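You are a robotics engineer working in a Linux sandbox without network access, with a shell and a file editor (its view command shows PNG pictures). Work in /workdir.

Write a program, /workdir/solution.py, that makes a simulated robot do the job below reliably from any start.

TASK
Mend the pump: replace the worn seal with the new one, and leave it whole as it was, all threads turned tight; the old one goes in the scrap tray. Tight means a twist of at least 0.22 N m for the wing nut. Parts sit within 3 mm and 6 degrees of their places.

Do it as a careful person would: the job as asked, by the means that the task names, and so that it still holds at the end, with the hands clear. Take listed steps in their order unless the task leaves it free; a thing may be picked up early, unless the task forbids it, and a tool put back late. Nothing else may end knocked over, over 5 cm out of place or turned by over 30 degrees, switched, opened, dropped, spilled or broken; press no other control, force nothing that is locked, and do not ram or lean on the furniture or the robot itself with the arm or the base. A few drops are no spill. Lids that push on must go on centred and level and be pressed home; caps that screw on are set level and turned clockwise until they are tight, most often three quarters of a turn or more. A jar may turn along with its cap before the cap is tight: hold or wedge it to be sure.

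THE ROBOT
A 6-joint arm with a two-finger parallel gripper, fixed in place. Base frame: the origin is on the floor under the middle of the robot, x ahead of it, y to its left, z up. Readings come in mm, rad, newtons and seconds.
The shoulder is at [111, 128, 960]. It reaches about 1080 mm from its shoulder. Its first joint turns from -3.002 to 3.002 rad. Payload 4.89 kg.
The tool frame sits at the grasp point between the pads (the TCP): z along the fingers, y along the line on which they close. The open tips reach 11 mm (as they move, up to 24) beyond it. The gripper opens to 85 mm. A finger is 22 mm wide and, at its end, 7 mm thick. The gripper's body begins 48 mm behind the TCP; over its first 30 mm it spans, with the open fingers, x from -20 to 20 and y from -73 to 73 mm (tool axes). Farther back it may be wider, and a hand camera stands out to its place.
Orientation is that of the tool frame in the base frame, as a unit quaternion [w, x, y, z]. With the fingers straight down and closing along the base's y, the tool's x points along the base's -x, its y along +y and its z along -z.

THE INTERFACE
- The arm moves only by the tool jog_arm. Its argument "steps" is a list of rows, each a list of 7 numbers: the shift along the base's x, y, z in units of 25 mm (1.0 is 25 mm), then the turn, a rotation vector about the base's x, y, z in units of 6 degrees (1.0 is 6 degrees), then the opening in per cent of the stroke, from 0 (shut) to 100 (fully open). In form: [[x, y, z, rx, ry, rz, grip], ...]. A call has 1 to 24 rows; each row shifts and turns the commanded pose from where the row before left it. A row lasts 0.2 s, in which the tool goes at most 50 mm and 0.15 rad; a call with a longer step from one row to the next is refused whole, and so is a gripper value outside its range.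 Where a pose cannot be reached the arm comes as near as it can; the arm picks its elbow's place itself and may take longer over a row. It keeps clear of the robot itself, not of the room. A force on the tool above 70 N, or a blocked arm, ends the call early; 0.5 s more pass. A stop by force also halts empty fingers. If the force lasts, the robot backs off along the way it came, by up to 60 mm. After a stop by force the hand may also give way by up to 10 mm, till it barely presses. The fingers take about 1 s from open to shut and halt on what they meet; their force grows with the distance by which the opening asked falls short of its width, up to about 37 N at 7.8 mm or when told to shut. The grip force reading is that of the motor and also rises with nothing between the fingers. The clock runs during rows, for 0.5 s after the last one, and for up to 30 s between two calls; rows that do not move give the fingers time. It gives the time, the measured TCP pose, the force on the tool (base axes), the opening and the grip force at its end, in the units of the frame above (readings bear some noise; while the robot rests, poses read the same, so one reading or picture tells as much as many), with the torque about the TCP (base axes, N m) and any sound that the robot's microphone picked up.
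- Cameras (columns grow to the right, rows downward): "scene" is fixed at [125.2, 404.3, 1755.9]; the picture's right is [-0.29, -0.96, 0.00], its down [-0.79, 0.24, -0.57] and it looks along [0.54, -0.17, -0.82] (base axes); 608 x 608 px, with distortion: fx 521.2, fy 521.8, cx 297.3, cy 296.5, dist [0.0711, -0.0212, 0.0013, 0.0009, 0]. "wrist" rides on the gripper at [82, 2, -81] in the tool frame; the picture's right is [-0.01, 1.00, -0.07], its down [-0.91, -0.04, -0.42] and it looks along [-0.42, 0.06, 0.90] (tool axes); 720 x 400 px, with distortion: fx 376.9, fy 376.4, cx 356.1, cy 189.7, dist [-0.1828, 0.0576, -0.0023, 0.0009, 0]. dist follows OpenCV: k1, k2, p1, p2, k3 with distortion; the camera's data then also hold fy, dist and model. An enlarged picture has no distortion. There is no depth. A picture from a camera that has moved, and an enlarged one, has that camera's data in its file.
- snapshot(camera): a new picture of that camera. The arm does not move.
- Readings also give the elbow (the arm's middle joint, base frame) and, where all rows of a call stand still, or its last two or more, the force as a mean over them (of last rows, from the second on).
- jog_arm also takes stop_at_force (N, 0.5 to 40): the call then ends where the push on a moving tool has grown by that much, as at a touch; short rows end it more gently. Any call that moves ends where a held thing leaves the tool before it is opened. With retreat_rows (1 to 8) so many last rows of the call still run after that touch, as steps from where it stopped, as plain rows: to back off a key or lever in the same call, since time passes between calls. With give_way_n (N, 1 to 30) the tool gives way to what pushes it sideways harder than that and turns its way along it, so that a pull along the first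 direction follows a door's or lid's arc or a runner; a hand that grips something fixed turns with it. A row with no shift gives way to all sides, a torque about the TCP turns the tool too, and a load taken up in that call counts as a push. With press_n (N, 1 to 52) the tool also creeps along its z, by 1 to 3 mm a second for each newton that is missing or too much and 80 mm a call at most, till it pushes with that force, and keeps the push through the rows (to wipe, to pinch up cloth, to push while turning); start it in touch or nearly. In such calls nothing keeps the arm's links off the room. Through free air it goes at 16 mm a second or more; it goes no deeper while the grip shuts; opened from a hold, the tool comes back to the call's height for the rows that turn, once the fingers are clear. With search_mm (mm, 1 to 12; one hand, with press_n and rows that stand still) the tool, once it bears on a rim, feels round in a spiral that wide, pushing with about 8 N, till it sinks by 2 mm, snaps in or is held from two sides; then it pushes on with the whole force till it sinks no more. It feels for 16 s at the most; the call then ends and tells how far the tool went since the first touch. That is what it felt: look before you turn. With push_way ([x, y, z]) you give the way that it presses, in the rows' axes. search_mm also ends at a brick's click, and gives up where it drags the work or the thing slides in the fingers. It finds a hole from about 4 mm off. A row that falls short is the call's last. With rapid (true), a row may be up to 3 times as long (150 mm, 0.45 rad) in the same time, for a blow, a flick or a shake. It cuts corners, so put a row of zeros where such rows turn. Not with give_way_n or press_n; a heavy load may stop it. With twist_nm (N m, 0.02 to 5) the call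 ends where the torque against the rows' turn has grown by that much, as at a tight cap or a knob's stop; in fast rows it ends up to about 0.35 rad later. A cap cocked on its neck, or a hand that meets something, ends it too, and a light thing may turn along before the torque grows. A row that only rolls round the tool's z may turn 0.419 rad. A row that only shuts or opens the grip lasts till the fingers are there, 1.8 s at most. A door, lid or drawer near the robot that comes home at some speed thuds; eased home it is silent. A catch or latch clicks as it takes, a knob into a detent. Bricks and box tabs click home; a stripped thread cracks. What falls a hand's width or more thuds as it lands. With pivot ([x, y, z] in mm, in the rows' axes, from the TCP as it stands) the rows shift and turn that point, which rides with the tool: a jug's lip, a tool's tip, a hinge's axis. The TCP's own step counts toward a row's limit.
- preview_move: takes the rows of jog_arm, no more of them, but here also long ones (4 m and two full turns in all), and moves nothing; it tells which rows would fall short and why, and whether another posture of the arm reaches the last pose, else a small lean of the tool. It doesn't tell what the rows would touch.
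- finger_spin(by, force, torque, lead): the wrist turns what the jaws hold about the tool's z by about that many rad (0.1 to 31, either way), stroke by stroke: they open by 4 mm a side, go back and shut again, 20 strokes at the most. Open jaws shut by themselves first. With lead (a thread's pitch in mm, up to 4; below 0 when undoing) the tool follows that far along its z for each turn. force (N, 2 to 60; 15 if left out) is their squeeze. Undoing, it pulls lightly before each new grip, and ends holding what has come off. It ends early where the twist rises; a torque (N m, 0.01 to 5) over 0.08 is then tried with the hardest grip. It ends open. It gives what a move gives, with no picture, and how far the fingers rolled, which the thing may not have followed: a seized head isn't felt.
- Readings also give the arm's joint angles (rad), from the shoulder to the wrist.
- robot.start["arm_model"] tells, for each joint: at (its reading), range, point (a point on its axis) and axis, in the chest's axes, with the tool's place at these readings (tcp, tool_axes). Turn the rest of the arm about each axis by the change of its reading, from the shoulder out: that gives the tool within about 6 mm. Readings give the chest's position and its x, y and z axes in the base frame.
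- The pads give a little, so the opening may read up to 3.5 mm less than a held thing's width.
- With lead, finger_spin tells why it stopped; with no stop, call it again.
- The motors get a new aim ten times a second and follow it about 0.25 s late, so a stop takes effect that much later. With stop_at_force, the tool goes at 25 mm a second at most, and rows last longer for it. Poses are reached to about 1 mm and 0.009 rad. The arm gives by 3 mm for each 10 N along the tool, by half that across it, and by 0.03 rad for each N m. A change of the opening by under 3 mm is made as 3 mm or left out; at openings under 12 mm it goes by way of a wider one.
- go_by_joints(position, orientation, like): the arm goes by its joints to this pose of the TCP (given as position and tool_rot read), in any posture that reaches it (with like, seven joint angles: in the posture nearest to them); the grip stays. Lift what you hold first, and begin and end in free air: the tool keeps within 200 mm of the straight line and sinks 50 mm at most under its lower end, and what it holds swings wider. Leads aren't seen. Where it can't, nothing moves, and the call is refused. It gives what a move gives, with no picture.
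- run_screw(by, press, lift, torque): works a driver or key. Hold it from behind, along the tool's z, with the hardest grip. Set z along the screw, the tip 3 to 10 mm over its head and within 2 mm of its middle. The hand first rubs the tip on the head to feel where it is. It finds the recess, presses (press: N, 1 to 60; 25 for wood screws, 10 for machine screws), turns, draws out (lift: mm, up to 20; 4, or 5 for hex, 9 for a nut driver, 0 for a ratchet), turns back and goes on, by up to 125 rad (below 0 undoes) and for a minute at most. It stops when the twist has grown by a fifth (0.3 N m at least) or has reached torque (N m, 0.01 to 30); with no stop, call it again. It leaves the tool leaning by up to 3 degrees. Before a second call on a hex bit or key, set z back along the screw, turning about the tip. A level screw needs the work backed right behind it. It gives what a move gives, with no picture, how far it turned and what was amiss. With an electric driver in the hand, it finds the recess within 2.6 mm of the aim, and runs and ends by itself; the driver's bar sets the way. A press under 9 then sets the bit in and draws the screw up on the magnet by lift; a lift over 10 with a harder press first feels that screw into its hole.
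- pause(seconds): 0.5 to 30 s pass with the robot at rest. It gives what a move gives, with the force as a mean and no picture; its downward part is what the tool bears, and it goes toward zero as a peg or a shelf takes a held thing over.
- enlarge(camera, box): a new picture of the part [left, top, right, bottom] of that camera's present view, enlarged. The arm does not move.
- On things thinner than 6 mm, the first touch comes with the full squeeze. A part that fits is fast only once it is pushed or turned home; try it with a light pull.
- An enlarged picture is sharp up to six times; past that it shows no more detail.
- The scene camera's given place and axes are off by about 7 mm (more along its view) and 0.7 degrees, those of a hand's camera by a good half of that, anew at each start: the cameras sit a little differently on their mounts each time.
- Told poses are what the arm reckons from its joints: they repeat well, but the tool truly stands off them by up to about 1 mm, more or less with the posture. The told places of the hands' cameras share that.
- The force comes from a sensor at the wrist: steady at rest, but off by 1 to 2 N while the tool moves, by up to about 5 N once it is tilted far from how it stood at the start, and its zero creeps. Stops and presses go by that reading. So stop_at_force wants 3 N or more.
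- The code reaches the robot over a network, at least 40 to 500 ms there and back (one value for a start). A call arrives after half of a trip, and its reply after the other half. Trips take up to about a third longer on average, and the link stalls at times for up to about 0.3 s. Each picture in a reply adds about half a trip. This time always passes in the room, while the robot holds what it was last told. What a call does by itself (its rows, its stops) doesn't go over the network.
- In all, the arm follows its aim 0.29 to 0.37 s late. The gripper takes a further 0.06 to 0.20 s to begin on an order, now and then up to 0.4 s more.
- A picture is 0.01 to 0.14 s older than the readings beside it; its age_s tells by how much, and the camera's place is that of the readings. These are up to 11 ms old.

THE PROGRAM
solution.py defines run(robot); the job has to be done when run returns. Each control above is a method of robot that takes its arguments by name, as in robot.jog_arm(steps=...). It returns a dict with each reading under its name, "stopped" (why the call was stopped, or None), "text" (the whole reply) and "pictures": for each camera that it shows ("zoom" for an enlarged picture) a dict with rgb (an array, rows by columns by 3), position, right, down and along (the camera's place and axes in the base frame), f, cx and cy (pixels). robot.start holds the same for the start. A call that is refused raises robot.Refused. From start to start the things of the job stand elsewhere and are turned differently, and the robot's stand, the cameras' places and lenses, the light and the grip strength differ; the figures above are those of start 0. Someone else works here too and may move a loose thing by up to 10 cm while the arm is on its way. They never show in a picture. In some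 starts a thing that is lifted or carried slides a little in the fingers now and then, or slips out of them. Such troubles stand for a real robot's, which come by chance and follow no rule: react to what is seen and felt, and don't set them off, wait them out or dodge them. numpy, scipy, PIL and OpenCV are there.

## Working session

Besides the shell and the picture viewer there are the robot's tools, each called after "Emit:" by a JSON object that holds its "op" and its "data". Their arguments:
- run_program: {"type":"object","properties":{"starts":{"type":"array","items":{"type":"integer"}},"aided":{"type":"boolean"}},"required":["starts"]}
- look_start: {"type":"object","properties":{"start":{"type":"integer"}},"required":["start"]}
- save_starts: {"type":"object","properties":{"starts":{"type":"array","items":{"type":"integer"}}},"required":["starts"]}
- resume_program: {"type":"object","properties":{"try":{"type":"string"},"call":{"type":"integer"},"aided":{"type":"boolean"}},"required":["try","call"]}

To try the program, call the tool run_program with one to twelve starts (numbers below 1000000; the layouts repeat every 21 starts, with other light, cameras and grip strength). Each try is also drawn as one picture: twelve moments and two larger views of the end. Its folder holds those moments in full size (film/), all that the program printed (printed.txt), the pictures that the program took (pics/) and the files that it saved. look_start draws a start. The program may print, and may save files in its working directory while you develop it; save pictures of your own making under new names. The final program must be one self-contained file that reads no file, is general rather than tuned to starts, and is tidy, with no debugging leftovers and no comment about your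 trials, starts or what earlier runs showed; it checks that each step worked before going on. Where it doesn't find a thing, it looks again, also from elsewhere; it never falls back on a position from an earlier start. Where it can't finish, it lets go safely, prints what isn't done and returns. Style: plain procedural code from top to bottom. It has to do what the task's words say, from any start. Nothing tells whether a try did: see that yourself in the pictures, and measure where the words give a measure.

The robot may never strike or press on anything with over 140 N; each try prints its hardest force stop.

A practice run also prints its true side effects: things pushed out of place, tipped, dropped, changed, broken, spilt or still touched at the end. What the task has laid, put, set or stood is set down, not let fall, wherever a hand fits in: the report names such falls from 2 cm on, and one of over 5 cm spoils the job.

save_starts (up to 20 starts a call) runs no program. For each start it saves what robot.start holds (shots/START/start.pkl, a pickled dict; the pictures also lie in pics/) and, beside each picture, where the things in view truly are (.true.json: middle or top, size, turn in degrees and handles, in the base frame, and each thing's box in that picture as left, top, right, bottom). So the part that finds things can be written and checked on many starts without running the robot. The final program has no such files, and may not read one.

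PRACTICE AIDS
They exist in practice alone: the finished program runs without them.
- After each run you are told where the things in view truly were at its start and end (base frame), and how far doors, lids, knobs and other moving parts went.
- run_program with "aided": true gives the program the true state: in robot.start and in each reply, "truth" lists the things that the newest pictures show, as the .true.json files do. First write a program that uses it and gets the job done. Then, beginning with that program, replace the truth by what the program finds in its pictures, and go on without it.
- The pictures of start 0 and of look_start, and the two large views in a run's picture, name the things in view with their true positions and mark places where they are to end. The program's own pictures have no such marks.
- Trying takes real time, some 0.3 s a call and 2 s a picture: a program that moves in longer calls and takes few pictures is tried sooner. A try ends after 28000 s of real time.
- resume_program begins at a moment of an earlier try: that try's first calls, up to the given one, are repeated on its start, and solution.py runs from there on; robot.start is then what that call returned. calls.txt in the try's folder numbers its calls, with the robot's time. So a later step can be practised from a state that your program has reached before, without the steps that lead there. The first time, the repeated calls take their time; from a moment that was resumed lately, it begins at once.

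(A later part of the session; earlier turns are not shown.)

```bash
cd /workdir; wc -l src/*.py; cat src/e_survey.py; cat src/g_handle.py
```

```text
   85 src/a_core.py
   39 src/b_shapes.py
  186 src/c_vision.py
  200 src/d_motion.py
  117 src/e_survey.py
  241 src/f_find.py
  410 src/g_handle.py
  342 src/h_job.py
   90 src/z_dev.py
 1710 total

# ---------------------------------------------------------------- the table

CELL = 4.0
GRID = np.stack(np.meshgrid(np.arange(100, 1300, CELL), np.arange(-900, 1100, CELL), [0.0], indexing="ij"), -1)[:, :, 0]
BENCH_HEIGHTS = np.arange(700.0, 781.0, 10.0)


def redness(rgb):
    return (rgb[..., 0] - rgb[..., 1] - np.abs(rgb[..., 1] - rgb[..., 2])) / (rgb[..., 0] + 10)


def is_blue(rgb):
    return (rgb[..., 2] > 1.7 * rgb[..., 0] + 8) & (rgb[..., 2] > 1.25 * rgb[..., 1] + 4)


def is_teal(rgb):
    return (np.minimum(rgb[..., 1], 1.25 * rgb[..., 2]) > 1.4 * rgb[..., 0] + 3) & ~is_blue(rgb)


def cells_of(places):
    return tuple(np.clip(np.round((places - GRID[0, 0])[..., :2] / CELL).astype(int), 0, np.array(GRID.shape[:2]) - 1).T)


def from_above(view, z):
    """The view laid onto the level grid at height z, and where it is valid."""
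    return sample(view["rgb"], project(view, GRID + z * UP)).astype(np.float32), in_sight(view, GRID + z * UP)


def ring_mean(image, inner, outer):
    span = np.arange(-int(outer / CELL), int(outer / CELL) + 1) * CELL
    radius = np.hypot(span, span[:, None])
    kernel = ((radius >= inner) & (radius <= outer)).astype(np.float32)
    return cv2.filter2D(image.astype(np.float32), -1, kernel / kernel.sum())


def peaks(score, count, spacing, least):
    score, found = score.copy(), []
    while len(found) < count and score.max() > least:
        found.append(GRID[np.unravel_index(score.argmax(), score.shape)].copy())
        score[apart(GRID, found[-1]) < spacing] = least
    return found


def sweep(radius, shift):
    """Yields wide views from high up, along an arc in front of the robot."""
    arm["opening"] = FULL_OPENING
    move(np.append(arm["aim"][:2], max(arm["aim"][2], SHOULDER[2] + 90)))
    for azimuth in np.arange(-0.65, 1.2, 0.36) + shift:
        position = SHOULDER + radius * heading(azimuth) + 220 * UP
        move(position, rot(0.1 * heading(azimuth - TURN / 4)) @ pointing_down(azimuth + np.pi))
        yield snapshot()


def spot_pump(views):
    """Rough poses of what looks like the pump, a dark disc over a teal flange, the likeliest first."""
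    level = BENCH_HEIGHTS.mean()
    likeness = np.zeros(GRID.shape[:2])
    for view in views:
        rgb, seen = from_above(view, level + 170)
        dark = seen & (rgb.max(2) < 0.6 * np.percentile(view["rgb"].max(2), 85)) & (rgb.max(2) < 1.5 * rgb.min(2) + 8)
        rgb, seen = from_above(view, level + 115)
        likeness += ring_mean(dark, 0, 45) ** 2 * np.minimum(ring_mean(seen & is_teal(rgb), 48, 75), 0.25)
    found = []
    for place in peaks(likeness, 3, 80, 0.03):
        near = sorted(views, key=lambda view: apart(view["eye"], place))[:3]
        guesses = [np.array([*place[:2], z, 0, 0, 0, scale]) for z in BENCH_HEIGHTS for scale in (0.86, 0.92, 0.98, 1.05)]
        pose = fit(near, WHOLE_PUMP, search(near, WHOLE_PUMP, guesses, 30, 3), [5, 5, 10, 0, 0, 0, 0.04], 5)
        found.append((support(near, WHOLE_PUMP, pose, 1.5), pose))
    return [pose for _, pose in sorted(found, key=lambda item: -item[0])]


def spot_tray(views):
    """The middle of the red tray's floor, or None. Glare may pale it, so several shades are tried."""
    best, place = 0.6, None
    for view, shade in itertools.product(views, (0.12, 0.2, 0.3, 0.4)):
        rgb, seen = from_above(view, work["table"] + 20)
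        red = (seen & (redness(rgb) > shade) & (apart(GRID, work["pump"]) < 650)).astype(np.uint8)
        for outline in cv2.findContours(cv2.morphologyEx(red, cv2.MORPH_OPEN, np.ones((3, 3))), cv2.RETR_EXTERNAL,
                                        cv2.CHAIN_APPROX_SIMPLE)[0]:
            middle, sides, _ = cv2.minAreaRect(outline)
            match = (cv2.contourArea(outline) / max(sides[0] * sides[1], 1)
                     - np.abs(np.sort(sides) * CELL / [95, 125] - 1).sum())
            if match > best:
                best, place = match, GRID[0, 0] + [CELL * middle[1], CELL * middle[0], work["table"] + 4]
    return place


def spot_blue(views):
    """Places of blue patches of the seal's size, the likeliest first."""
    likeness = np.zeros(GRID.shape[:2])
    for view in views:
        rgb, seen = from_above(view, work["table"] + 10)
        blue = seen & is_blue(rgb)
        likeness += np.maximum(ring_mean(blue, 0, 14) - 2 * ring_mean(blue, 22, 32), 0)
    return peaks(likeness * (apart(GRID, work["pump"]) < 550), 3, 40, 0.25)


def bare_table(views):
    """The cells that have the table top's colour in every view that shows them."""
    bare, count = np.ones(GRID.shape[:2], bool), np.zeros(GRID.shape[:2])
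    laid = [from_above(view, work["table"]) for view in views]
    tints = [np.diff(np.log(cv2.medianBlur(rgb, 3) + 10), axis=2) for rgb, _ in laid]
    near = apart(GRID, work["pump"]) < 220
    samples = np.vstack([tint[seen & near] for tint, (_, seen) in zip(tints, laid)])
    wood = np.median(samples[samples.sum(1) < np.median(samples.sum(1))], axis=0)
    for tint, (_, seen) in zip(tints, laid):
        bare &= ~seen | (np.linalg.norm(tint - wood, axis=2) < 0.07 + 0.2 * np.linalg.norm(wood))
        count += seen
    labels, _ = ndimage.label(ndimage.binary_opening(ndimage.binary_closing(bare & (count > 1)), iterations=3))
    return labels == 1 + np.bincount(labels.ravel(), minlength=2)[1:].argmax()


def table_top(bare):
    """The cells of the whole table top, including those that things cover or hide."""
    hull = cv2.convexHull(cv2.findNonZero(bare.astype(np.uint8)))
    return cv2.fillConvexPoly(np.zeros(bare.shape, np.uint8), hull, 1) > 0


# ---------------------------------------------------------------- seeing parts

def picture_of(part, pose, margin):
    return close_up(pose[:3] + 0.6 * part["height"] * axes_of(pose)[:, 2], part["radius"] + margin)


def all_turns(shape, pose, step):
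    """The pose at evenly spread turns, as far as they make the shape look different."""
    return [turned(pose, angle) for angle in np.arange(-shape["repeat"] / 2, (shape["repeat"] + step) / 2, step)]


def others(part, places=("pump", "loose", "tray")):
    return [other for other in work["parts"].values() if other["place"] in places and other["name"] != part["name"]]


def taken_places(part, level):
    return [other["pose"] for other in others(part) if abs(other["pose"][2] - level) < 12]


def standing_pose(part, view, pose, reach):
    """The best match for the part on its foot within reach mm of this pose."""
    shape, taken = part["shape"], taken_places(part, pose[2])
    if reach > 5:
        pose = np.append(search([view], shape, all_turns(shape, pose, 0.25), reach, 0.8, taken)[:3], pose[3:])
        pose = search([view], shape, all_turns(shape, pose, 0.04), 0.5, 0.5)
    else:
        pose = search([view], shape, [pose], reach, 0.6)
    return fit([view], shape, pose, [2, 2, 0, 0, 0, 0.2, 0], 1.3)


def lying_pose(part, view, place, reach, side):
    """The best match for the part on that side within reach mm of this place."""
    (tilt, height, rolls), scale = side, part["pose"][6]
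    guesses = [np.array([*(place - 0.45 * part["height"] * np.sin(tilt) * heading(way) + height * scale * UP),
                         *(tilt * heading(way + TURN / 4))[:2], way + TURN / 4 + roll, scale])
               for roll in rolls for way in np.arange(0, TURN, TURN / 36)]
    pose = search([view], part["shape"], guesses, reach, 1, taken_places(part, place[2]))
    return fit([view], part["shape"], pose, [2, 2, 1, 0.2, 0.2, 0.2, 0], 2)


def recognise(part, reach):
    """Looks for the part standing within reach mm of where it is thought to be, and corrects its pose."""
    view = picture_of(part, part["pose"], reach + 4)
    pose = standing_pose(part, view, part["pose"], reach)
    if support([view], part["shape"], pose) < 0.4:
        return False
    part["pose"] = pose
    return True


def recognise_fallen(part, place, reach):
    """Looks for the part, any way up, within reach mm of a place on some surface, and notes its pose."""
    shape, upright = part["shape"], np.array([*place, 0, 0, *part["pose"][5:]])
    view, least = picture_of(part, upright, reach + 4), 0.5 if shape["sides"] else 0.35
    pose = standing_pose(part, view, upright, reach)
    if certainty(view, shape, pose) < least:
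        pose = max((lying_pose(part, view, place, reach, side) for side in shape["sides"]),
                   key=lambda pose: certainty(view, shape, pose), default=pose)
    if certainty(view, shape, pose) < least:
        return False
    part["pose"], part["floor"] = spout_right([view], pose, 0) if shape is CASING else pose, place[2]
    return True


def lies(part):
    return np.hypot(*part["pose"][3:5]) > 0.45


def find_on_pump(part, least=0.45):
    """Looks for the part anywhere along its shaft or stud, and notes its pose."""
    shape, seat, entry = part["shape"], seat_of(part), entry_of(part)
    views = [picture_of(part, raised(seat, entry / 2), 4 + entry / 2)]
    poses = all_turns(shape, seat, 0.17) if shape is NUT else [seat]
    guesses = [raised(pose, height) for height in np.arange(-1, entry + 1) for pose in poses]
    pose = fit(views, shape, search(views, shape, guesses, 0, 0.8), [0.05, 0.05, 2, 0, 0, 0.1, 0], 1.2)
    if support(views, shape, pose, 0.7) < least:
        return False
    part["pose"], part["place"] = pose if shape is NUT or pose[2] > seat[2] + 3 else seat, "pump"
    return True


def find_perched(part):
    """Looks for the part caught askew on the tips of the shaft and the studs, and notes its pose."""
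    shape, top = part["shape"], raised(seat_of(part), entry_of(part))
    view = picture_of(part, top, 25)
    tilts = [np.zeros(3)] + [tilt * heading(way) for tilt in (0.16, 0.32) for way in np.arange(0, TURN, 0.13 / tilt)]
    guesses = [top + [0, 0, height, *tilt, 0] for height in range(-2, 15, 4) for tilt in tilts]
    pose = fit([view], shape, search([view], shape, guesses, 28, 1), [2, 2, 2, 0.1, 0.1, 0.2, 0], 2)
    if certainty(view, shape, pose) < 0.55 or pose[2] < top[2] - 4 - 25 * np.hypot(*pose[3:5]):
        return False
    part["pose"], part["floor"], part["place"] = pose, pose[2], "loose"
    return True


def obstacles(but):
    """Upright cylinders (x, y, top, radius) round the pump, the parts on the table and what the fingers have felt."""
    pump = work["pump"]
    pieces = [((0, 0, 121), 71), ((52, 0, 105), 36), ((0, 0, 153), 15), ((0, 0, SHAFT_TOP), 6)]
    pieces += [(stud + STUD_TOP * UP, 3) for stud in STUDS]
    if work["parts"]["casing"]["place"] == "pump":
        pieces += [((0, 0, 176), 52), ((0, 0, INLET_TOP), 21), ((-65, 0, 166), 21)]
        pieces += [(stud + 199 * UP, 18) for stud in STUDS]
    found = [(*placed(pump, top), radius * pump[6]) for top, radius in pieces]
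    found += [(*(part["pose"][:3] + part["height"] * UP), part["radius"]) for part in others(but, ("loose", "tray"))]
    return np.array(found + but["felt"])


def spot_strays(part, view, last):
    """Places where this view shows something of the part's size that is not accounted for, the likeliest first."""
    level = work["table"] + part["height"] / 2
    rgb, seen = from_above(view, level)
    for x, y, top, radius in obstacles(part):
        for share in np.linspace(0, max(top - level, 0) / (view["eye"][2] - level), 8):
            seen &= apart(GRID + share * (view["eye"] - GRID), np.array([x, y])) > 0.85 * radius
    size = min(part["radius"], 55)
    change = np.log((rgb + 10) / (cv2.medianBlur(rgb.astype(np.uint8), 2 * int(2 * size / CELL) + 1) + 10.0))
    odd = np.clip(np.abs(change.mean(2)) + 2 * np.ptp(change, axis=2) - 0.2, 0, 0.6) * (seen & work["bench"])
    likely = (0.25 + 0.75 * ring_mean(work["bare"], 0, size)) / (1 + apart(GRID, last) / 400)
    places = peaks(ring_mean(odd, 0, size) * likely * seen, 10, size + 12, 0.025)
    return [place + (work["tray"][2] if apart(place, work["tray"]) < 52 else work["table"]) * UP for place in places]


def places_to_look(part, last):
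    """Moves the hand about and yields the places in its sight, each with a reach, where a lost part may be."""
    arm["opening"] = FULL_OPENING
    deck = SEAT["nut"] if work["parts"]["casing"]["place"] == "pump" else SEAT["casing"]
    tried = []
    for view in itertools.chain(look_round(last), sweep(680, 0)):
        places = [place for place in spot_strays(part, view, last) if sum(apart(place, old) < 12 for old in tried) < 2]
        tried += places[:4]
        for place in places[:4]:
            yield place, 8 + part["radius"] / 2
        if part["shape"]["sides"] and max(apart(last, work["pump"]), apart(arm["position"], work["pump"]) - 60) < 110:
            yield placed(work["pump"], deck * UP), 60


def find_again(part):
    """Looks for a part that fell or was moved: on its shaft or stud if it was lost near them, then round about."""
    last = part["pose"].copy()
    if apart(last, work["pump"]) < 120:
        go_over_pump()
        track_pump(5)
        # The seal on the shaft looks somewhat like the spring, and a nut on its thread like one on the stud's tip.
        least = 0.62 if part["shape"] is SPRING else 0.45
        if (part["shape"] is not NUT and find_perched(part)) or find_on_pump(part, least):
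            return
    if not any(recognise_fallen(part, place, reach) for place, reach in places_to_look(part, last)):
        part["pose"], work["pump lost"] = last, True
        raise RuntimeError(f"the {part['name']} was not found")
    part["place"] = "pump" if np.linalg.norm(under(part) - seat_of(part)[:3]) < 5 else "loose"


# ---------------------------------------------------------------- handling parts

CRAMPED = 1000


def awkwardness(position, axes, part):
    """A cost for a hand pose by the table: over CRAMPED if it may brush something, infinite if it cannot be."""
    stretch, normal, _ = arm_plane(position, axes[:, 2])
    roll = roll_of(position, axes)
    # A hand that leans far across the forearm would meet it.
    if stretch > REACH or abs(roll) > ROLL_LIMIT or axes[:, 2] @ normal < -0.5:
        return np.inf
    centres, radii = arm_balls(position, axes)
    things, heights = obstacles(part), centres[:, 2] - radii - work["table"]
    beside, over = apart(centres[:, None], things) - things[:, 3], centres[:, None, 2] - things[:, 2]
    room = (np.hypot(beside.clip(0), over.clip(0)).min(1) - radii).min()
    if room < -8 or heights[radii > 21].min() < 2:
        return np.inf
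    room = min(room, heights[radii > 21].min())
    low = cells_of(centres[(heights < 150) & (radii > 40) & (apart(centres, position) > 60)])
    over_things = np.sum(work["bench"][low] & ~work["bare"][low])
    inward = max(axes[:, 2] @ np.cross(UP, normal), 0)
    return (CRAMPED * (room < 2) + 4 * max(25 - room, 0) + 20 * over_things + 5 * abs(roll)
            + 60 * np.arccos(min(-axes[2, 2], 1)) + 300 * inward)


def hand_for(part, pose):
    """The hand pose that puts the held part at this pose."""
    offset, axes = part["hold"]
    hand = axes_of(pose) @ axes.T
    return pose[:3] - hand @ offset, hand


def pose_from(foot, axes, scale):
    lean = np.cross(UP, axes[:, 2])
    tilt = lean * np.arctan2(np.linalg.norm(lean), axes[2, 2]) / max(np.linalg.norm(lean), 1e-9)
    level = rot(-tilt) @ axes
    return np.array([*foot, *tilt[:2], np.arctan2(level[1, 0], level[0, 0]), scale])


def held_pose(part):
    offset, axes = part["hold"]
    return pose_from(arm["position"] + arm["axes"] @ offset, arm["axes"] @ axes, part["pose"][6])


def note_hold(part, pose):
    part["hold"] = (pose[:3] - arm["position"]) @ arm["axes"], arm["axes"].T @ axes_of(pose)
    part["place"], part["felt"] = "hand", []


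def gripping(part):
    return 0.7 * part["width"] < arm["width"] < part["width"] + 4


def slid_pose(part, views, shape):
    """The best match for a held part that may have slid and swung in the fingers."""
    pose = held_pose(part)
    pads = pose[:3] + (part["tips"] + 5) * axes_of(pose)[:, 2]
    swings = [rot(angle * arm["axes"][:, 1]) for angle in np.arange(-4, 5) * 0.07]
    guesses = [pose_from(pads + swing @ (pose[:3] - pads) - drop * UP, swing @ axes_of(pose), pose[6])
               for swing in swings for drop in (0, 3, 6)]
    return fit(views, shape, search(views, shape, guesses, 6, 0.6), [1, 1, 2, 0.05, 0.05, 0.1, 0], 1.2)


def look_in_hand(part, just_gripped=False):
    """Measures how the part sits in the fingers. False if it cannot be made out."""
    pose, shape = held_pose(part), part["shape"]
    views = [picture_of(part, pose, 9)]
    if shape is SEAL:
        squash = min((arm["width"] + 0.5) / part["width"], 1)
        shape = dict(shape, edges=shape["edges"] * [1, squash, 1, 1, squash, 1])
    guesses = [turned(pose, yaw) for yaw in (np.arange(-5, 6) * 0.09 if shape is NUT else [0])]
    pose = fit(views, shape, search(views, shape, guesses, 1.5, 0.3), [0.3, 0.3, 0.05, 0.01, 0.01, 0.1, 0], 0.8)
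    match = support(views, shape, pose)
    if just_gripped:
        part["match"] = match
    elif match < 0.7 * part["match"]:
        slid = slid_pose(part, views, shape)
        match, pose = max((match, pose), (support(views, shape, slid), slid), key=lambda trial: trial[0])
    if match > 0.35:
        note_hold(part, pose)
    return match > 0.35


def require_square(part):
    """Makes sure that the part sits straight enough in the fingers to be fitted; a nut also has to turn true."""
    offset, axes = part["hold"]
    aside, tilt = (1.5, 0.06) if part["shape"] is NUT else (7, 0.16)
    if np.hypot(*offset[:2]) > aside + tilt * part["tips"] or np.hypot(*axes[:2, 2]) > tilt or not gripping(part):
        raise RuntimeError(f"the {part['name']} sits askew in the fingers")


def open_width(part):
    return part["width"] + (17 if part["shape"] is NUT else 14)


def release(part, place):
    part["place"] = place
    set_opening(min(max(open_width(part), arm["width"] + 12), FULL_OPENING))


def grip_at(part, axes):
    """The hand pose with these axes that grips the part; a leaning hand keeps its lower corner as high."""
    ahead = (13 if part["kind"] == "nut" else 4) * np.hypot(*axes[:2, 2])
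    pads = part["pose"][:3] + (part["tips"] + 5) * axes_of(part["pose"])[:, 2]
    corner = 11 * abs(axes[:, 0] @ axes_of(part["pose"])[:, 2])
    tips = pads + (corner - 5) * UP + ahead * axes[:, 2] * [1, 1, 0]
    return tips - tip_depth(part["width"]) * axes[:, 2], axes


def grip_on_table(part, limit=CRAMPED):
    """The best hand pose for a part on the table, upright if that can be, else leaning. None if there is no room."""
    yaws = part["pose"][5] + np.arange(0, TURN, np.pi if part["shape"]["repeat"] else TURN / 72)
    for leans in ([0], np.arange(-1.15, 1.16, 0.05)):
        grips = [grip_at(part, pointing_down(yaw) @ rot([0, lean, 0])) for yaw in yaws for lean in leans]
        costs = [awkwardness(*grip, part) for grip in grips]
        if min(costs) < limit:
            return grips[int(np.argmin(costs))]
    return None


def require_seen(part, seen):
    if not seen:
        part["place"] = "lost"
        raise RuntimeError(f"the {part['name']} is not where it was")


def come_down(part, position, axes):
    """Lowers the open fingers toward a part; where they meet something, the next try keeps away."""
    if touches(position, axes, 5, 8):
        tips = [arm["position"] + axes @ [0, side * (arm["width"] / 2 + 8), tip_depth(arm["width"])] for side in (1, -1)]
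        part["felt"] += [(*tip, 0) for tip in tips]
        raise RuntimeError(f"the fingers met something beside the {part['name']}")


def grasp(part, axes):
    """Comes down round the part, looks at it once more and shuts the fingers, which centre and square it."""
    position = grip_at(part, axes)[0]
    arm["opening"] = open_width(part)
    move(position + (part["height"] - part["tips"] + 6) * UP, axes)
    come_down(part, position, axes)
    require_seen(part, recognise(part, 3))
    settle(*grip_at(part, axes), 0.5)
    set_opening(0)
    # A grip on its wing is enough to take a nut to where there is more room.
    require_seen(part, arm["width"] > 2 if part["shape"] is NUT else gripping(part))
    foot, axes, across = part["pose"][:3], axes_of(part["pose"]), arm["axes"][:, 1]
    squared = rot(np.cross(across, axes[:, 2]) * (axes[:, 2] @ across)) @ axes
    pose = pose_from(foot - across * ((foot - arm["position"]) @ across), squared, part["pose"][6])
    if not part["shape"]["repeat"]:
        pose[5] = np.arctan2(arm["axes"][1, 1], arm["axes"][0, 1]) + TURN / 4
    note_hold(part, pose)
    look_in_hand(part, just_gripped=True)


def pick_up(part):
    position, axes = grip_on_table(part)
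    arm["opening"] = max(open_width(part), 45)
    travel(position + 50 * UP, axes)
    require_seen(part, recognise(part, 14))
    position, axes = grip_on_table(part) or grip_at(part, axes)
    if np.linalg.norm(rotvec(axes @ arm["axes"].T)) > 0.7:
        travel(position + 50 * UP, axes)
    grasp(part, axes)
    rise(20, pace=10)


def free_spot(part):
    """A pose on the bare table for the held part, near the pump and away from the edge, with room for the arm."""
    room = ndimage.distance_transform_edt(work["bare"]) * CELL
    room = np.minimum(room, apart(GRID, work["tray"]) - 80)
    for x, y, _, radius in obstacles(part):
        room = np.minimum(room, apart(GRID, np.array([x, y])) - radius)
    room -= part["radius"]
    edge = ndimage.distance_transform_edt(work["bench"]) * CELL
    cost = apart(GRID, work["pump"]) - 4 * np.minimum(room, 45) - 2 * np.minimum(edge, 140)
    usable = (room > 22 + 10 * lies(part)) & (apart(GRID, work["pump"]) > 140 + 60 * lies(part))
    usable &= np.abs(apart(GRID, SHOULDER) - 665) < 200 - 30 * lies(part)
    best = np.inf, None
    for place in peaks(np.where(usable, -cost, -1e4), 150, 24, -1e4):
        if cost[cells_of(place)] > best[0]:
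            break
        for yaw in np.arange(0, TURN, TURN / 24):
            pose = np.array([*place[:2], work["table"], 0, 0, yaw, part["pose"][6]])
            effort = awkwardness(*hand_for(part, pose), part)
            if effort < CRAMPED and cost[cells_of(place)] + 2 * effort < best[0]:
                best = cost[cells_of(place)] + 2 * effort, pose
    if best[1] is None:
        raise RuntimeError(f"there is no room to put the {part['name']} down")
    return best[1]


def carry(part, pose):
    travel(*hand_for(part, pose), hanging=part["hold"][0][2])


def set_down(part, pose):
    """Stands the held part at this pose, feeling for the surface before letting go."""
    position, axes = hand_for(part, pose)
    carry(part, raised(pose, 40))
    look_in_hand(part)
    felt = touches(position + 6 * UP, axes, 5, 6) or touches(position - 7 * UP, axes, 1.5, 4.5)
    if not felt or held_pose(part)[2] > pose[2] + 10:
        work["bare"] &= apart(GRID, pose) > 60
        raise RuntimeError(f"the surface under the {part['name']} was not felt where it should be")
    part["pose"] = np.array([*held_pose(part)[:2], pose[2], 0, 0, *held_pose(part)[5:]])
    release(part, "loose")
    rise(35, pace=20)


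def park(part):
    set_down(part, free_spot(part))


def under(part):
    """The point of the surface under the middle of a part, however it lies."""
    middle = part["pose"][:3] + 0.45 * part["height"] * axes_of(part["pose"])[:, 2]
    return np.append(middle[:2], part["floor"] if lies(part) else part["pose"][2])


def tipping_grip(part):
    """The upright hand pose across a part on its side that leaves its foot standing out from the fingers."""
    tilt, way = np.hypot(*part["pose"][3:5]), np.arctan2(-part["pose"][3], part["pose"][4])
    tips = under(part) + max(0.5 * part["height"], 8) * np.sin(tilt) * heading(way)
    position = tips + tip_depth(2 * part["radius"]) * UP
    return position, rolled(position, -UP, np.clip(roll_of(position, pointing_down(way)), -3, 3))


def rearrange(part):
    """Takes a part that cannot be gripped properly to a free spot, if possible tipping it back onto its foot."""
    tipping = lies(part) and awkwardness(*tipping_grip(part), part) < CRAMPED
    lump = dict(part, shape={"repeat": 0}, pose=np.array([*under(part), 0, 0, 0, part["pose"][6]]))
    grip = tipping_grip(part) if tipping else grip_on_table(lump) or grip_on_table(lump, np.inf)
    if not grip:
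        raise RuntimeError(f"the {part['name']} cannot be reached")
    position, axes = grip
    arm["opening"] = max(open_width(part), 48)
    travel(np.append(position[:2], work["top"] + 47), axes)
    come_down(part, position + 40 * UP, axes)
    recognise_fallen(part, under(part), 12)
    position, lump["pose"][:3] = position + under(part) - lump["pose"][:3], under(part)
    come_down(part, position + 6 * UP, axes)
    if touches(position - 10 * lies(part) * UP, axes, 1.5, 5):
        rise(2.5)
    set_opening(0)
    require_seen(part, arm["width"] > 2)
    note_hold(part, lump["pose"])
    part["match"] = 0
    if tipping and lies(part):
        # From its side a part is tipped until it drops onto its foot; a nut on its wings first goes onto its side.
        tilt = np.hypot(*part["pose"][3:5])
        lean = min(tilt, 1.2) if tilt < 1.83 else 0.55
        part["hold"] = part["hold"][0] - [apart(part["pose"], under(part)), 0, 0], rot([0, -lean, 0]) @ part["hold"][1]
    rise(30, pace=10)
    park(part)
    part["place"] = "lost"
```

```bash
cd /workdir; cat src/h_job.py; cat tmp/L; cat src/z_dev.py
```

```text
# ---------------------------------------------------------------- parts on the shaft

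NUDGES = [np.zeros(3)] * 2 + [radius * heading(i * TURN / count) for radius, count in ((0.6, 4), (1.1, 6), (1.8, 8))
                              for i in range(count)]


def lift_off(part):
    """Draws a part straight up off the shaft or the studs."""
    look_at_pump()
    require_seen(part, find_on_pump(part))
    grasp(part, shaft_axes())
    rise(seat_of(part)[2] + entry_of(part) + 12 - part["pose"][2], pace=5)


def hold_over(part, goal):
    """Carries the part to above its goal on the pump, and checks both the grip and the pump there."""
    require_square(part)
    carry(part, raised(goal(part), entry_of(part) + 28))
    if not look_in_hand(part):
        raise RuntimeError(f"the {part['name']} cannot be made out in the fingers")
    require_square(part)
    if part["shape"] is not CASING:
        check_pump()


def lower_over(part, goal, nudges, sink, force):
    """Lowers the held part over its shaft or stud, nudge by nudge. True once it sinks that far past the top."""
    entry = entry_of(part)
    touching = touches(*hand_for(part, raised(goal, entry + 3)), 5, force)
    for nudge in nudges:
        excess = held_pose(part)[2] - goal[2] - entry
        if not -entry - 4 < excess < 12:
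            work["pump lost"] = True
            raise RuntimeError(f"the pump was not felt under the {part['name']} where it should be")
        if touching:
            if excess > 0.8:
                note_hold(part, raised(held_pose(part), -excess))
            rise(goal[2] + entry + 4 - held_pose(part)[2], pace=4)
            look_in_hand(part)
            require_square(part)
        aim, touching = goal + np.append(nudge, np.zeros(4)), True
        settle(*hand_for(part, raised(aim, entry + 2)))
        touches(*hand_for(part, raised(aim, -6)), 1.5, force)
        if -4 < held_pose(part)[2] - goal[2] < entry - sink:
            return True
    return False


def shaft_goal(part):
    """The part's seat; a ring is turned so that the fingers pass between the studs."""
    seat = seat_of(part)
    if not part["shape"]["repeat"]:
        seat[5] = pose_from(UP, shaft_axes() @ part["hold"][1], 1)[5]
    return seat


def press_seal(seal):
    """Presses the seal home with the finger tips on either side of the shaft."""
    top, opening = seat_of(seal)[:3] + seal["height"] * UP, 16 * seal["pose"][6]
    settle(np.append(top[:2], seal["pose"][2] + seal["height"] + tip_depth(opening) + 8), shaft_axes(), 0.5)
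    set_opening(opening)
    touches(top + (tip_depth(opening) - 3) * UP, shaft_axes(), 2, 6)
    for force in (25, 50, 50):
        jog([row()] * 10, press_n=force)
        gap = arm["position"][2] - tip_depth(opening) - top[2]
        if force == 50 and gap < 1:
            break
    rise(25, pace=5)
    if abs(gap) > 2:
        raise RuntimeError("the new seal does not go home")


def put_on_shaft(part):
    hold_over(part, shaft_goal)
    goal = shaft_goal(part)
    if not lower_over(part, goal, NUDGES, 1.2 if part["shape"] is SEAL else 4, 6):
        work["pump lost"] = True
        raise RuntimeError(f"the {part['name']} does not go on")
    if held_pose(part)[2] > goal[2] + 1.5:
        touches(*hand_for(part, raised(goal, -7)), 2.4, 21)
    release(part, "pump")
    require_seen(part, find_on_pump(part))
    if part["shape"] is SEAL:
        press_seal(part)
    elif part["pose"][2] > goal[2] + 3:
        raise RuntimeError(f"the {part['name']} is not down on its seat")
    rise(40)
    look_at_pump()


# ---------------------------------------------------------------- the wing nuts

PITCH = 1.0
# The nuts are turned to this twist, safely above the 0.22 N m asked.
TIGHT = 0.36


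def nut_grip(nut, roll):
    """The hand pose on a nut's hub at this roll of the wrist."""
    hub = nut["pose"][:3] + 6 * UP
    along = at_roll(hub + 26 * UP, 0)[:, 2]
    position = hub - (tip_depth(nut["width"]) + nut["tips"] - 6 + 6 * np.hypot(*along[:2])) * along
    return position, rolled(position, along, roll)


def note_rest():
    """Notes what the force sensor reads while the hand touches nothing."""
    arm["rest"] = arm["force"][2], arm["torque"][2]


def grip_hub(nut, roll):
    note_rest()
    move(*nut_grip(nut, roll), pace=10)
    set_opening(0)


def take_new_grip(nut, roll):
    """Lets the nut go, rolls the wrist above its wings and comes down round it again."""
    above = arm["aim"] + 25 * UP
    axes = at_roll(above, arm["roll"])
    jog([row(opening=open_width(nut))] + rows_between(arm["aim"], arm["aim_axes"], above, axes)
        + roll_rows(roll - arm["roll"], axes[:, 2]))
    grip_hub(nut, roll)


def turn_nut(nut, roll, pace=0.41, **options):
    """Rolls the wrist to there, following the thread. False if the twist stopped it."""
    start = arm["roll"]
    free = jog(roll_rows(roll - start, arm["aim_axes"][:, 2], pace, PITCH * (start - roll) / TURN * UP), **options)
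    nut["pose"][2] -= PITCH * (arm["roll"] - start) / (2 * ROLL_LIMIT)
    nut["pose"][5] = np.arctan2(arm["axes"][1, 0], arm["axes"][0, 0])
    require_seen(nut, arm["width"] > 0.7 * nut["width"])
    return free


def stroke(nut, roll, **options):
    """Turns the nut as far as that roll. The first half turn swings the hand round the stud and so shows its axis."""
    if abs(roll - arm["roll"]) > np.pi:
        start = arm["position"]
        if not turn_nut(nut, arm["roll"] + np.copysign(np.pi, roll), **options):
            return False
        nut["pose"][:2] += ((start + arm["position"]) / 2 - nut_grip(nut, 0)[0])[:2]
    return turn_nut(nut, roll, **options)


def comes_off():
    """A light pull tells a free nut from one that is on its thread."""
    start = arm["position"][2]
    jog([row((4 + GIVE * max(arm["force"][2] - arm["rest"][0], 0)) * UP), row(), row()])
    return arm["force"][2] - arm["rest"][0] > -2.5 and arm["position"][2] - start > 1.5


def inspect_nut(nut):
    """Measures the pump afresh, then the nut on its stud from just above. Gives the roll in line with its wings."""
    look_at_pump()
    position, axes = nut_grip(nut, 0)
    wings = heading(nut["pose"][5]) @ axes
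    roll = min(np.arctan2(wings[1], wings[0]) % np.pi, ROLL_LIMIT)
    arm["opening"] = open_width(nut)
    travel(position + 35 * UP, at_roll(position + 35 * UP, roll))
    require_seen(nut, find_on_pump(nut))
    return roll


def unscrew(nut):
    grip_hub(nut, inspect_nut(nut))
    for _ in range(12):
        stroke(nut, -ROLL_LIMIT)
        if nut["pose"][2] > seat_of(nut)[2] + 4.5 and comes_off():
            nut["hold"] = np.array([0, 0, tip_depth(nut["width"]) + nut["tips"]]), np.diag([1.0, -1, -1])
            nut["place"] = "hand"
            rise(12, pace=4)
            look_in_hand(nut, just_gripped=True)
            return
        take_new_grip(nut, ROLL_LIMIT)
    raise RuntimeError(f"the {nut['name']} does not come off")


def stud_goal(nut):
    """The nut's seat, with the wrist wound back for a full clockwise stroke."""
    seat = seat_of(nut)
    return pose_from(seat[:3], at_roll(seat[:3] + 38 * UP, 0.04 - ROLL_LIMIT) @ nut["hold"][1], seat[6])


def start_thread(nut):
    """Sets the held nut on its stud and turns it under a light push until a pull shows that it has caught."""
    for nudge in NUDGES[1:6]:
        hold_over(nut, stud_goal)
        goal = stud_goal(nut)
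        views = [close_up(goal[:3], 18)]
        stud = fit(views, BARE_STUD, search(views, BARE_STUD, [seat_of(nut)], 2, 0.4), [1, 1, 0, 0, 0, 0, 0], 0.7)
        if support(views, BARE_STUD, stud) > 0.5:
            goal[:2] = stud[:2]
        note_rest()
        lower_over(nut, goal, [nudge] * 2, 1, 4.5)
        jog(roll_rows(ROLL_LIMIT - arm["roll"], arm["aim_axes"][:, 2], 0.26), press_n=7)
        nut["pose"] = raised(goal, held_pose(nut)[2] - goal[2])
        if not comes_off():
            nut["place"] = "pump"
            return
        rise(10, pace=5)
    raise RuntimeError(f"the {nut['name']} does not catch its thread")


def tighten(nut):
    """Runs the nut down stroke by stroke; near its seat it goes step by step until the twist is enough."""
    for _ in range(12):
        take_new_grip(nut, -ROLL_LIMIT)
        seated = False
        if nut["pose"][2] > seat_of(nut)[2] + 2.5 * PITCH:
            seated = not stroke(nut, ROLL_LIMIT, twist_nm=0.3)
        roll, twist = arm["roll"], 0
        while roll < ROLL_LIMIT - 0.05:
            roll = min(roll + (0.1 if seated or twist > 0.1 else 0.38), ROLL_LIMIT)
            turn_nut(nut, roll, 0.13)
            twist = arm["torque"][2] - arm["rest"][1]
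            if twist > TIGHT:
                return twist
    raise RuntimeError(f"the {nut['name']} does not get tight")


def screw_on(nut):
    start_thread(nut)
    twist = tighten(nut)
    release(nut, "pump")
    rise(45)
    nut["pose"][:3] = seat_of(nut)[:3]
    inspect_nut(nut)
    if nut["pose"][2] > seat_of(nut)[2] + 3.5:
        raise RuntimeError(f"the {nut['name']} jams above its seat")
    print(f"The {nut['name']} is tight at {twist:.2f} N m.")


# ---------------------------------------------------------------- the job

def take(part):
    """Gets the part into the hand from wherever it is."""
    for _ in range(5):
        if part["place"] == "lost":
            find_again(part)
        if part["place"] == "pump":
            return unscrew(part) if part["shape"] is NUT else lift_off(part)
        if not lies(part) and grip_on_table(part):
            return pick_up(part)
        rearrange(part)
    raise RuntimeError(f"the {part['name']} does not get back on its foot")


def set_aside(name):
    take(work["parts"][name])
    park(work["parts"][name])


def bring_near(name):
    """Moves a part that only a leaning hand can reach to where an upright hand can take it."""
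    part = work["parts"][name]
    grip = part["place"] == "loose" and grip_on_table(part)
    if not grip or grip[1][2, 2] > -0.9999:
        set_aside(name)


def scrap(name):
    part = work["parts"][name]
    if part["place"] != "tray":
        take(part)
        find_tray()
        poses = [np.array([*work["tray"], 0, 0, yaw, part["pose"][6]]) for yaw in np.arange(0, TURN, TURN / 24)]
        set_down(part, min(poses, key=lambda pose: awkwardness(*hand_for(part, pose), part)))
    find_tray()
    part["pose"][:3] = work["tray"]
    require_seen(part, recognise(part, 32))
    part["place"] = "tray"


def mount(name):
    part = work["parts"][name]
    take(part)
    if part["shape"] is NUT:
        screw_on(part)
    else:
        put_on_shaft(part)


STEPS = [("find the pump, the scrap tray and the new seal", find_work),
         ("bring the new seal within reach", bring_near, "new seal")]
STEPS += [(f"take off the {name}", set_aside, name) for name in (*NUTS, "casing", "impeller", "spring")]
STEPS += [("put the worn seal in the scrap tray", scrap, "worn seal")]
STEPS += [(f"fit the {name}", mount, name) for name in ("new seal", "spring", "impeller", "casing")]
STEPS += [(f"fit and tighten the {name}", mount, name) for name in reversed(NUTS)]
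STEPS += [("make sure that the worn seal is still in the scrap tray", scrap, "worn seal")]


def clear_hand():
    """Sets down what the hand holds, lets go and goes up above everything."""
    part = held_part()
    if part:
        rise(65, pace=5)
        park(part)
    elif arm["opening"] == 0:
        set_opening(min(arm["width"] + 17, FULL_OPENING))
    if arm["aim"][2] < work.get("top", 0) + 40:
        rise(work["top"] + 45 - arm["aim"][2], pace=20)


def let_go():
    """The last resort for a part that finds no proper place: it is lowered onto whatever is below."""
    part = held_part()
    if part:
        touches(np.append(arm["aim"][:2], work["table"]), arm["aim_axes"], 5, 5)
        release(part, "lost")
    clear_hand()


def attempt(label, step, *arguments):
    """Tries a step a few times, each time afresh from where things then are. True once it has worked."""
    for again in range(10):
        try:
            if again:
                clear_hand()
            if work.get("pump lost"):
                find_pump_again()
            step(*arguments)
            return True
        except (RuntimeError, ValueError, arm["robot"].Refused) as trouble:
            print(f"While trying to {label}: {trouble}.")
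        if arm["knocks"] > 1:
            break
    return False


def run(robot):
    work.clear()
    wake(robot)
    left = list(STEPS)
    while left and attempt(*left[0]):
        left.pop(0)
    work["pump lost"], arm["knocks"] = False, 0
    if not attempt("get the hand clear", clear_hand):
        attempt("let go", let_go)
    print("Not done: " + "; ".join(step[0] for step in left) + "." if left else "The pump is mended.")
#!/bin/bash
# usage: L run from to [width]
awk -v a=$2 -v b=$3 '$1>=a && $1<=b' /workdir/runs/${1/_/_start}/log.txt | sed -E 's/<<module>//; s/move<//; s/ +/ /g; s/\[ /[/g; s/, /,/g; s/stopped in row ([0-9]+): the force on the tool changed.*/STOP\1/; s/([a-z_]+<[a-z_]+)<[a-z_]+/\1/' | cut -c1-${4:-150}

# ================================================================ DEV HARNESS
import pickle, time, sys, traceback, os, inspect
np.set_printoptions(precision=2,suppress=True,linewidth=220)
DEV={'n':0,'t0':time.time(),'truth':[],'clock':0,'k':0}
def log(*a):
    with open('log.txt','a') as f: print('%4d %4.0f'%(DEV['n'],DEV['clock']),*a,file=f)
def _who():
    return '<'.join([f.function for f in inspect.stack(0)[2:9] if f.function not in ('call','jog','<lambda>','run','_w','<listcomp>','<genexpr>')][:3])
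class Spy:
    def __init__(s,r): s.r=r; s.start=r.start; s.Refused=r.Refused
    def __getattr__(s,name):
        def call(**k):
            r=getattr(s.r,name)(**k); DEV['n']+=1; DEV['clock']=r.get('clock',DEV['clock'])
            if r.get('truth'): DEV['truth']=r['truth']
            if 'position' in r:
                SK=('clock','position','tool_rot','contact_force','wrist_torque','width','grasp_force','joint angles','elbow','chest','mean force','joints allow')
                q=r['tool_rot']; R=Rotation.from_quat([q[1],q[2],q[3],q[0]]).as_matrix()
                log(_who(),np.array(r['position']),'ln %.1f rl %.2f'%(np.degrees(np.arccos(min(1,-R[2,2]))),r['joint angles'][6]),'F',r.get('mean force',r['contact_force']),'T',r['wrist_torque'],'w',r['width'],' '.join(l[:150] for l in r['text'].split('\n') if not l.startswith(SK)))
            return r
        return call
_mv=make_view
def make_view(picture,position,axes,width):
    v=_mv(picture,position,axes,width); v['n']=DEV['n']; os.makedirs('v',exist_ok=True)
    pickle.dump((dict(picture,rgb=None),position,axes,width,arm['bias'].copy(),DEV['truth']),open('v/%03d.pkl'%DEV['n'],'wb')); return v
_sup=support
def support(views,shape,pose,tolerance=0.5):
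    s=_sup(views,shape,pose,tolerance); name=[k for k,v in globals().items() if v is shape and k.isupper()] or ['SEAL']
    log('  SEE',_who(),name[0],[v['n'] for v in views],pose[:3],np.degrees(pose[3:6]),'k %.3f sup %.2f'%(pose[6],s))
    with open('sees.pkl','ab') as f: pickle.dump((views[-1]['n'],name[0],shape,pose.copy(),s),f)
    return s
def checkpoint(i):
    pickle.dump((i,DEV['n'],{k:v for k,v in arm.items() if k!='robot'},work),open('ck%02d.pkl'%i,'wb'))
    log('=== CHECKPOINT',i,'call',DEV['n'],'rt %.0f'%(time.time()-DEV['t0']),STEPS[i][0] if i<len(STEPS) else 'end')
def restore(robot):
    f=open('/workdir/tmp/resume.txt').read().strip(); best=pickle.load(open(f,'rb'))
    i,DEV['n'],a,w=best; arm.update(a,robot=robot); work.update(w); note(robot.start); log('restored',f)
    for p in work['parts'].values(): p['shape']=globals()[p['kind'].upper()]
    return i
def tr(part,near=None):
    key={'nut':'wing nut','seal':part['name']}.get(part['kind'],part['kind']); near=part['pose'] if near is None else near
    c=[t for t in DEV['truth'] if key in t['name'] and 'goal' not in t['name'] and 'centre' in t]
    if not c: return None
    t=min(c,key=lambda t:apart(np.array(t['centre']),near)); return (t['centre'],t.get('yaw'),t.get('tilt'),t.get('foot_top_z',[0])[0])
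_lih=look_in_hand
def look_in_hand(part,**k):
    r=_lih(part,**k); o,a=part['hold']; log('  HOLD',part['name'],r,o,np.degrees(a[:2,2]),'est',held_pose(part)[:3],'true',tr(part,held_pose(part))); return r
_touch=touches
def touches(p,a,pace,force):
    r=_touch(p,a,pace,force); h=held_part()
    if h and apart(p,seat_of(h))<15: log('  SINK',h['name'],r,force,(held_pose(h)-seat_of(h))[:3],'entry %.1f'%entry_of(h))
    return r
_fop=find_on_pump
def find_on_pump(part,*a):
    r=_fop(part,*a); log('  ONPUMP',part['name'],r,(part['pose']-seat_of(part))[:3],tr(part)); return r
_tight=tighten
def tighten(nut):
    r=_tight(nut); log('  TIGHT',nut['name'],'%.2f'%(arm['torque'][2]-arm['rest'][1]),'est %.1f'%(nut['pose'][2]-seat_of(nut)[2])); return r
_print=print
def print(*a,**k):
    if not k: log('!!!',*a)
    _print(*a,**k)
_attempt=attempt
def attempt(label,*a):
    i=[s[0] for s in STEPS].index(label) if label in [s[0] for s in STEPS] else len(STEPS)
    if i<DEV.get('first',0): return True
    if i>DEV.get('first',0): checkpoint(i)
    if i==1: log('pump',work['pump'],'bias',arm['bias'][:3],np.degrees(arm['bias'][3:]),'tray',work['tray'])
    return _attempt(label,*a)
_wake=wake
def wake(robot):
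    if 'arm_model' in robot.start and robot.start['clock']<1: _wake(robot)
    else: DEV['first']=restore(robot)
_run=run
def run(robot):
    try: _run(Spy(robot))
    except Exception:
        log(traceback.format_exc()); print(traceback.format_exc()[-150:])
_cert=certainty
def certainty(view,shape,pose):
    s=_cert(view,shape,pose); name=[k for k,v in globals().items() if v is shape and k.isupper()]
    if inspect.stack(0)[1].function!='<lambda>':
        log('  CERT',name[0],view['n'],pose[:3],'tilt %.0f cert %.2f'%(np.degrees(np.hypot(*pose[3:5])),s))
        with open('sees.pkl','ab') as f: pickle.dump((view['n'],name[0],shape,pose.copy(),s),f)
    return s
_rf=recognise_fallen
def recognise_fallen(part,place,reach):
    r=_rf(part,place,reach)
    if r: log('!!! found',part['name'],under(part),'%.0f'%np.degrees(np.hypot(*part['pose'][3:5])),tr(part))
    return r
```

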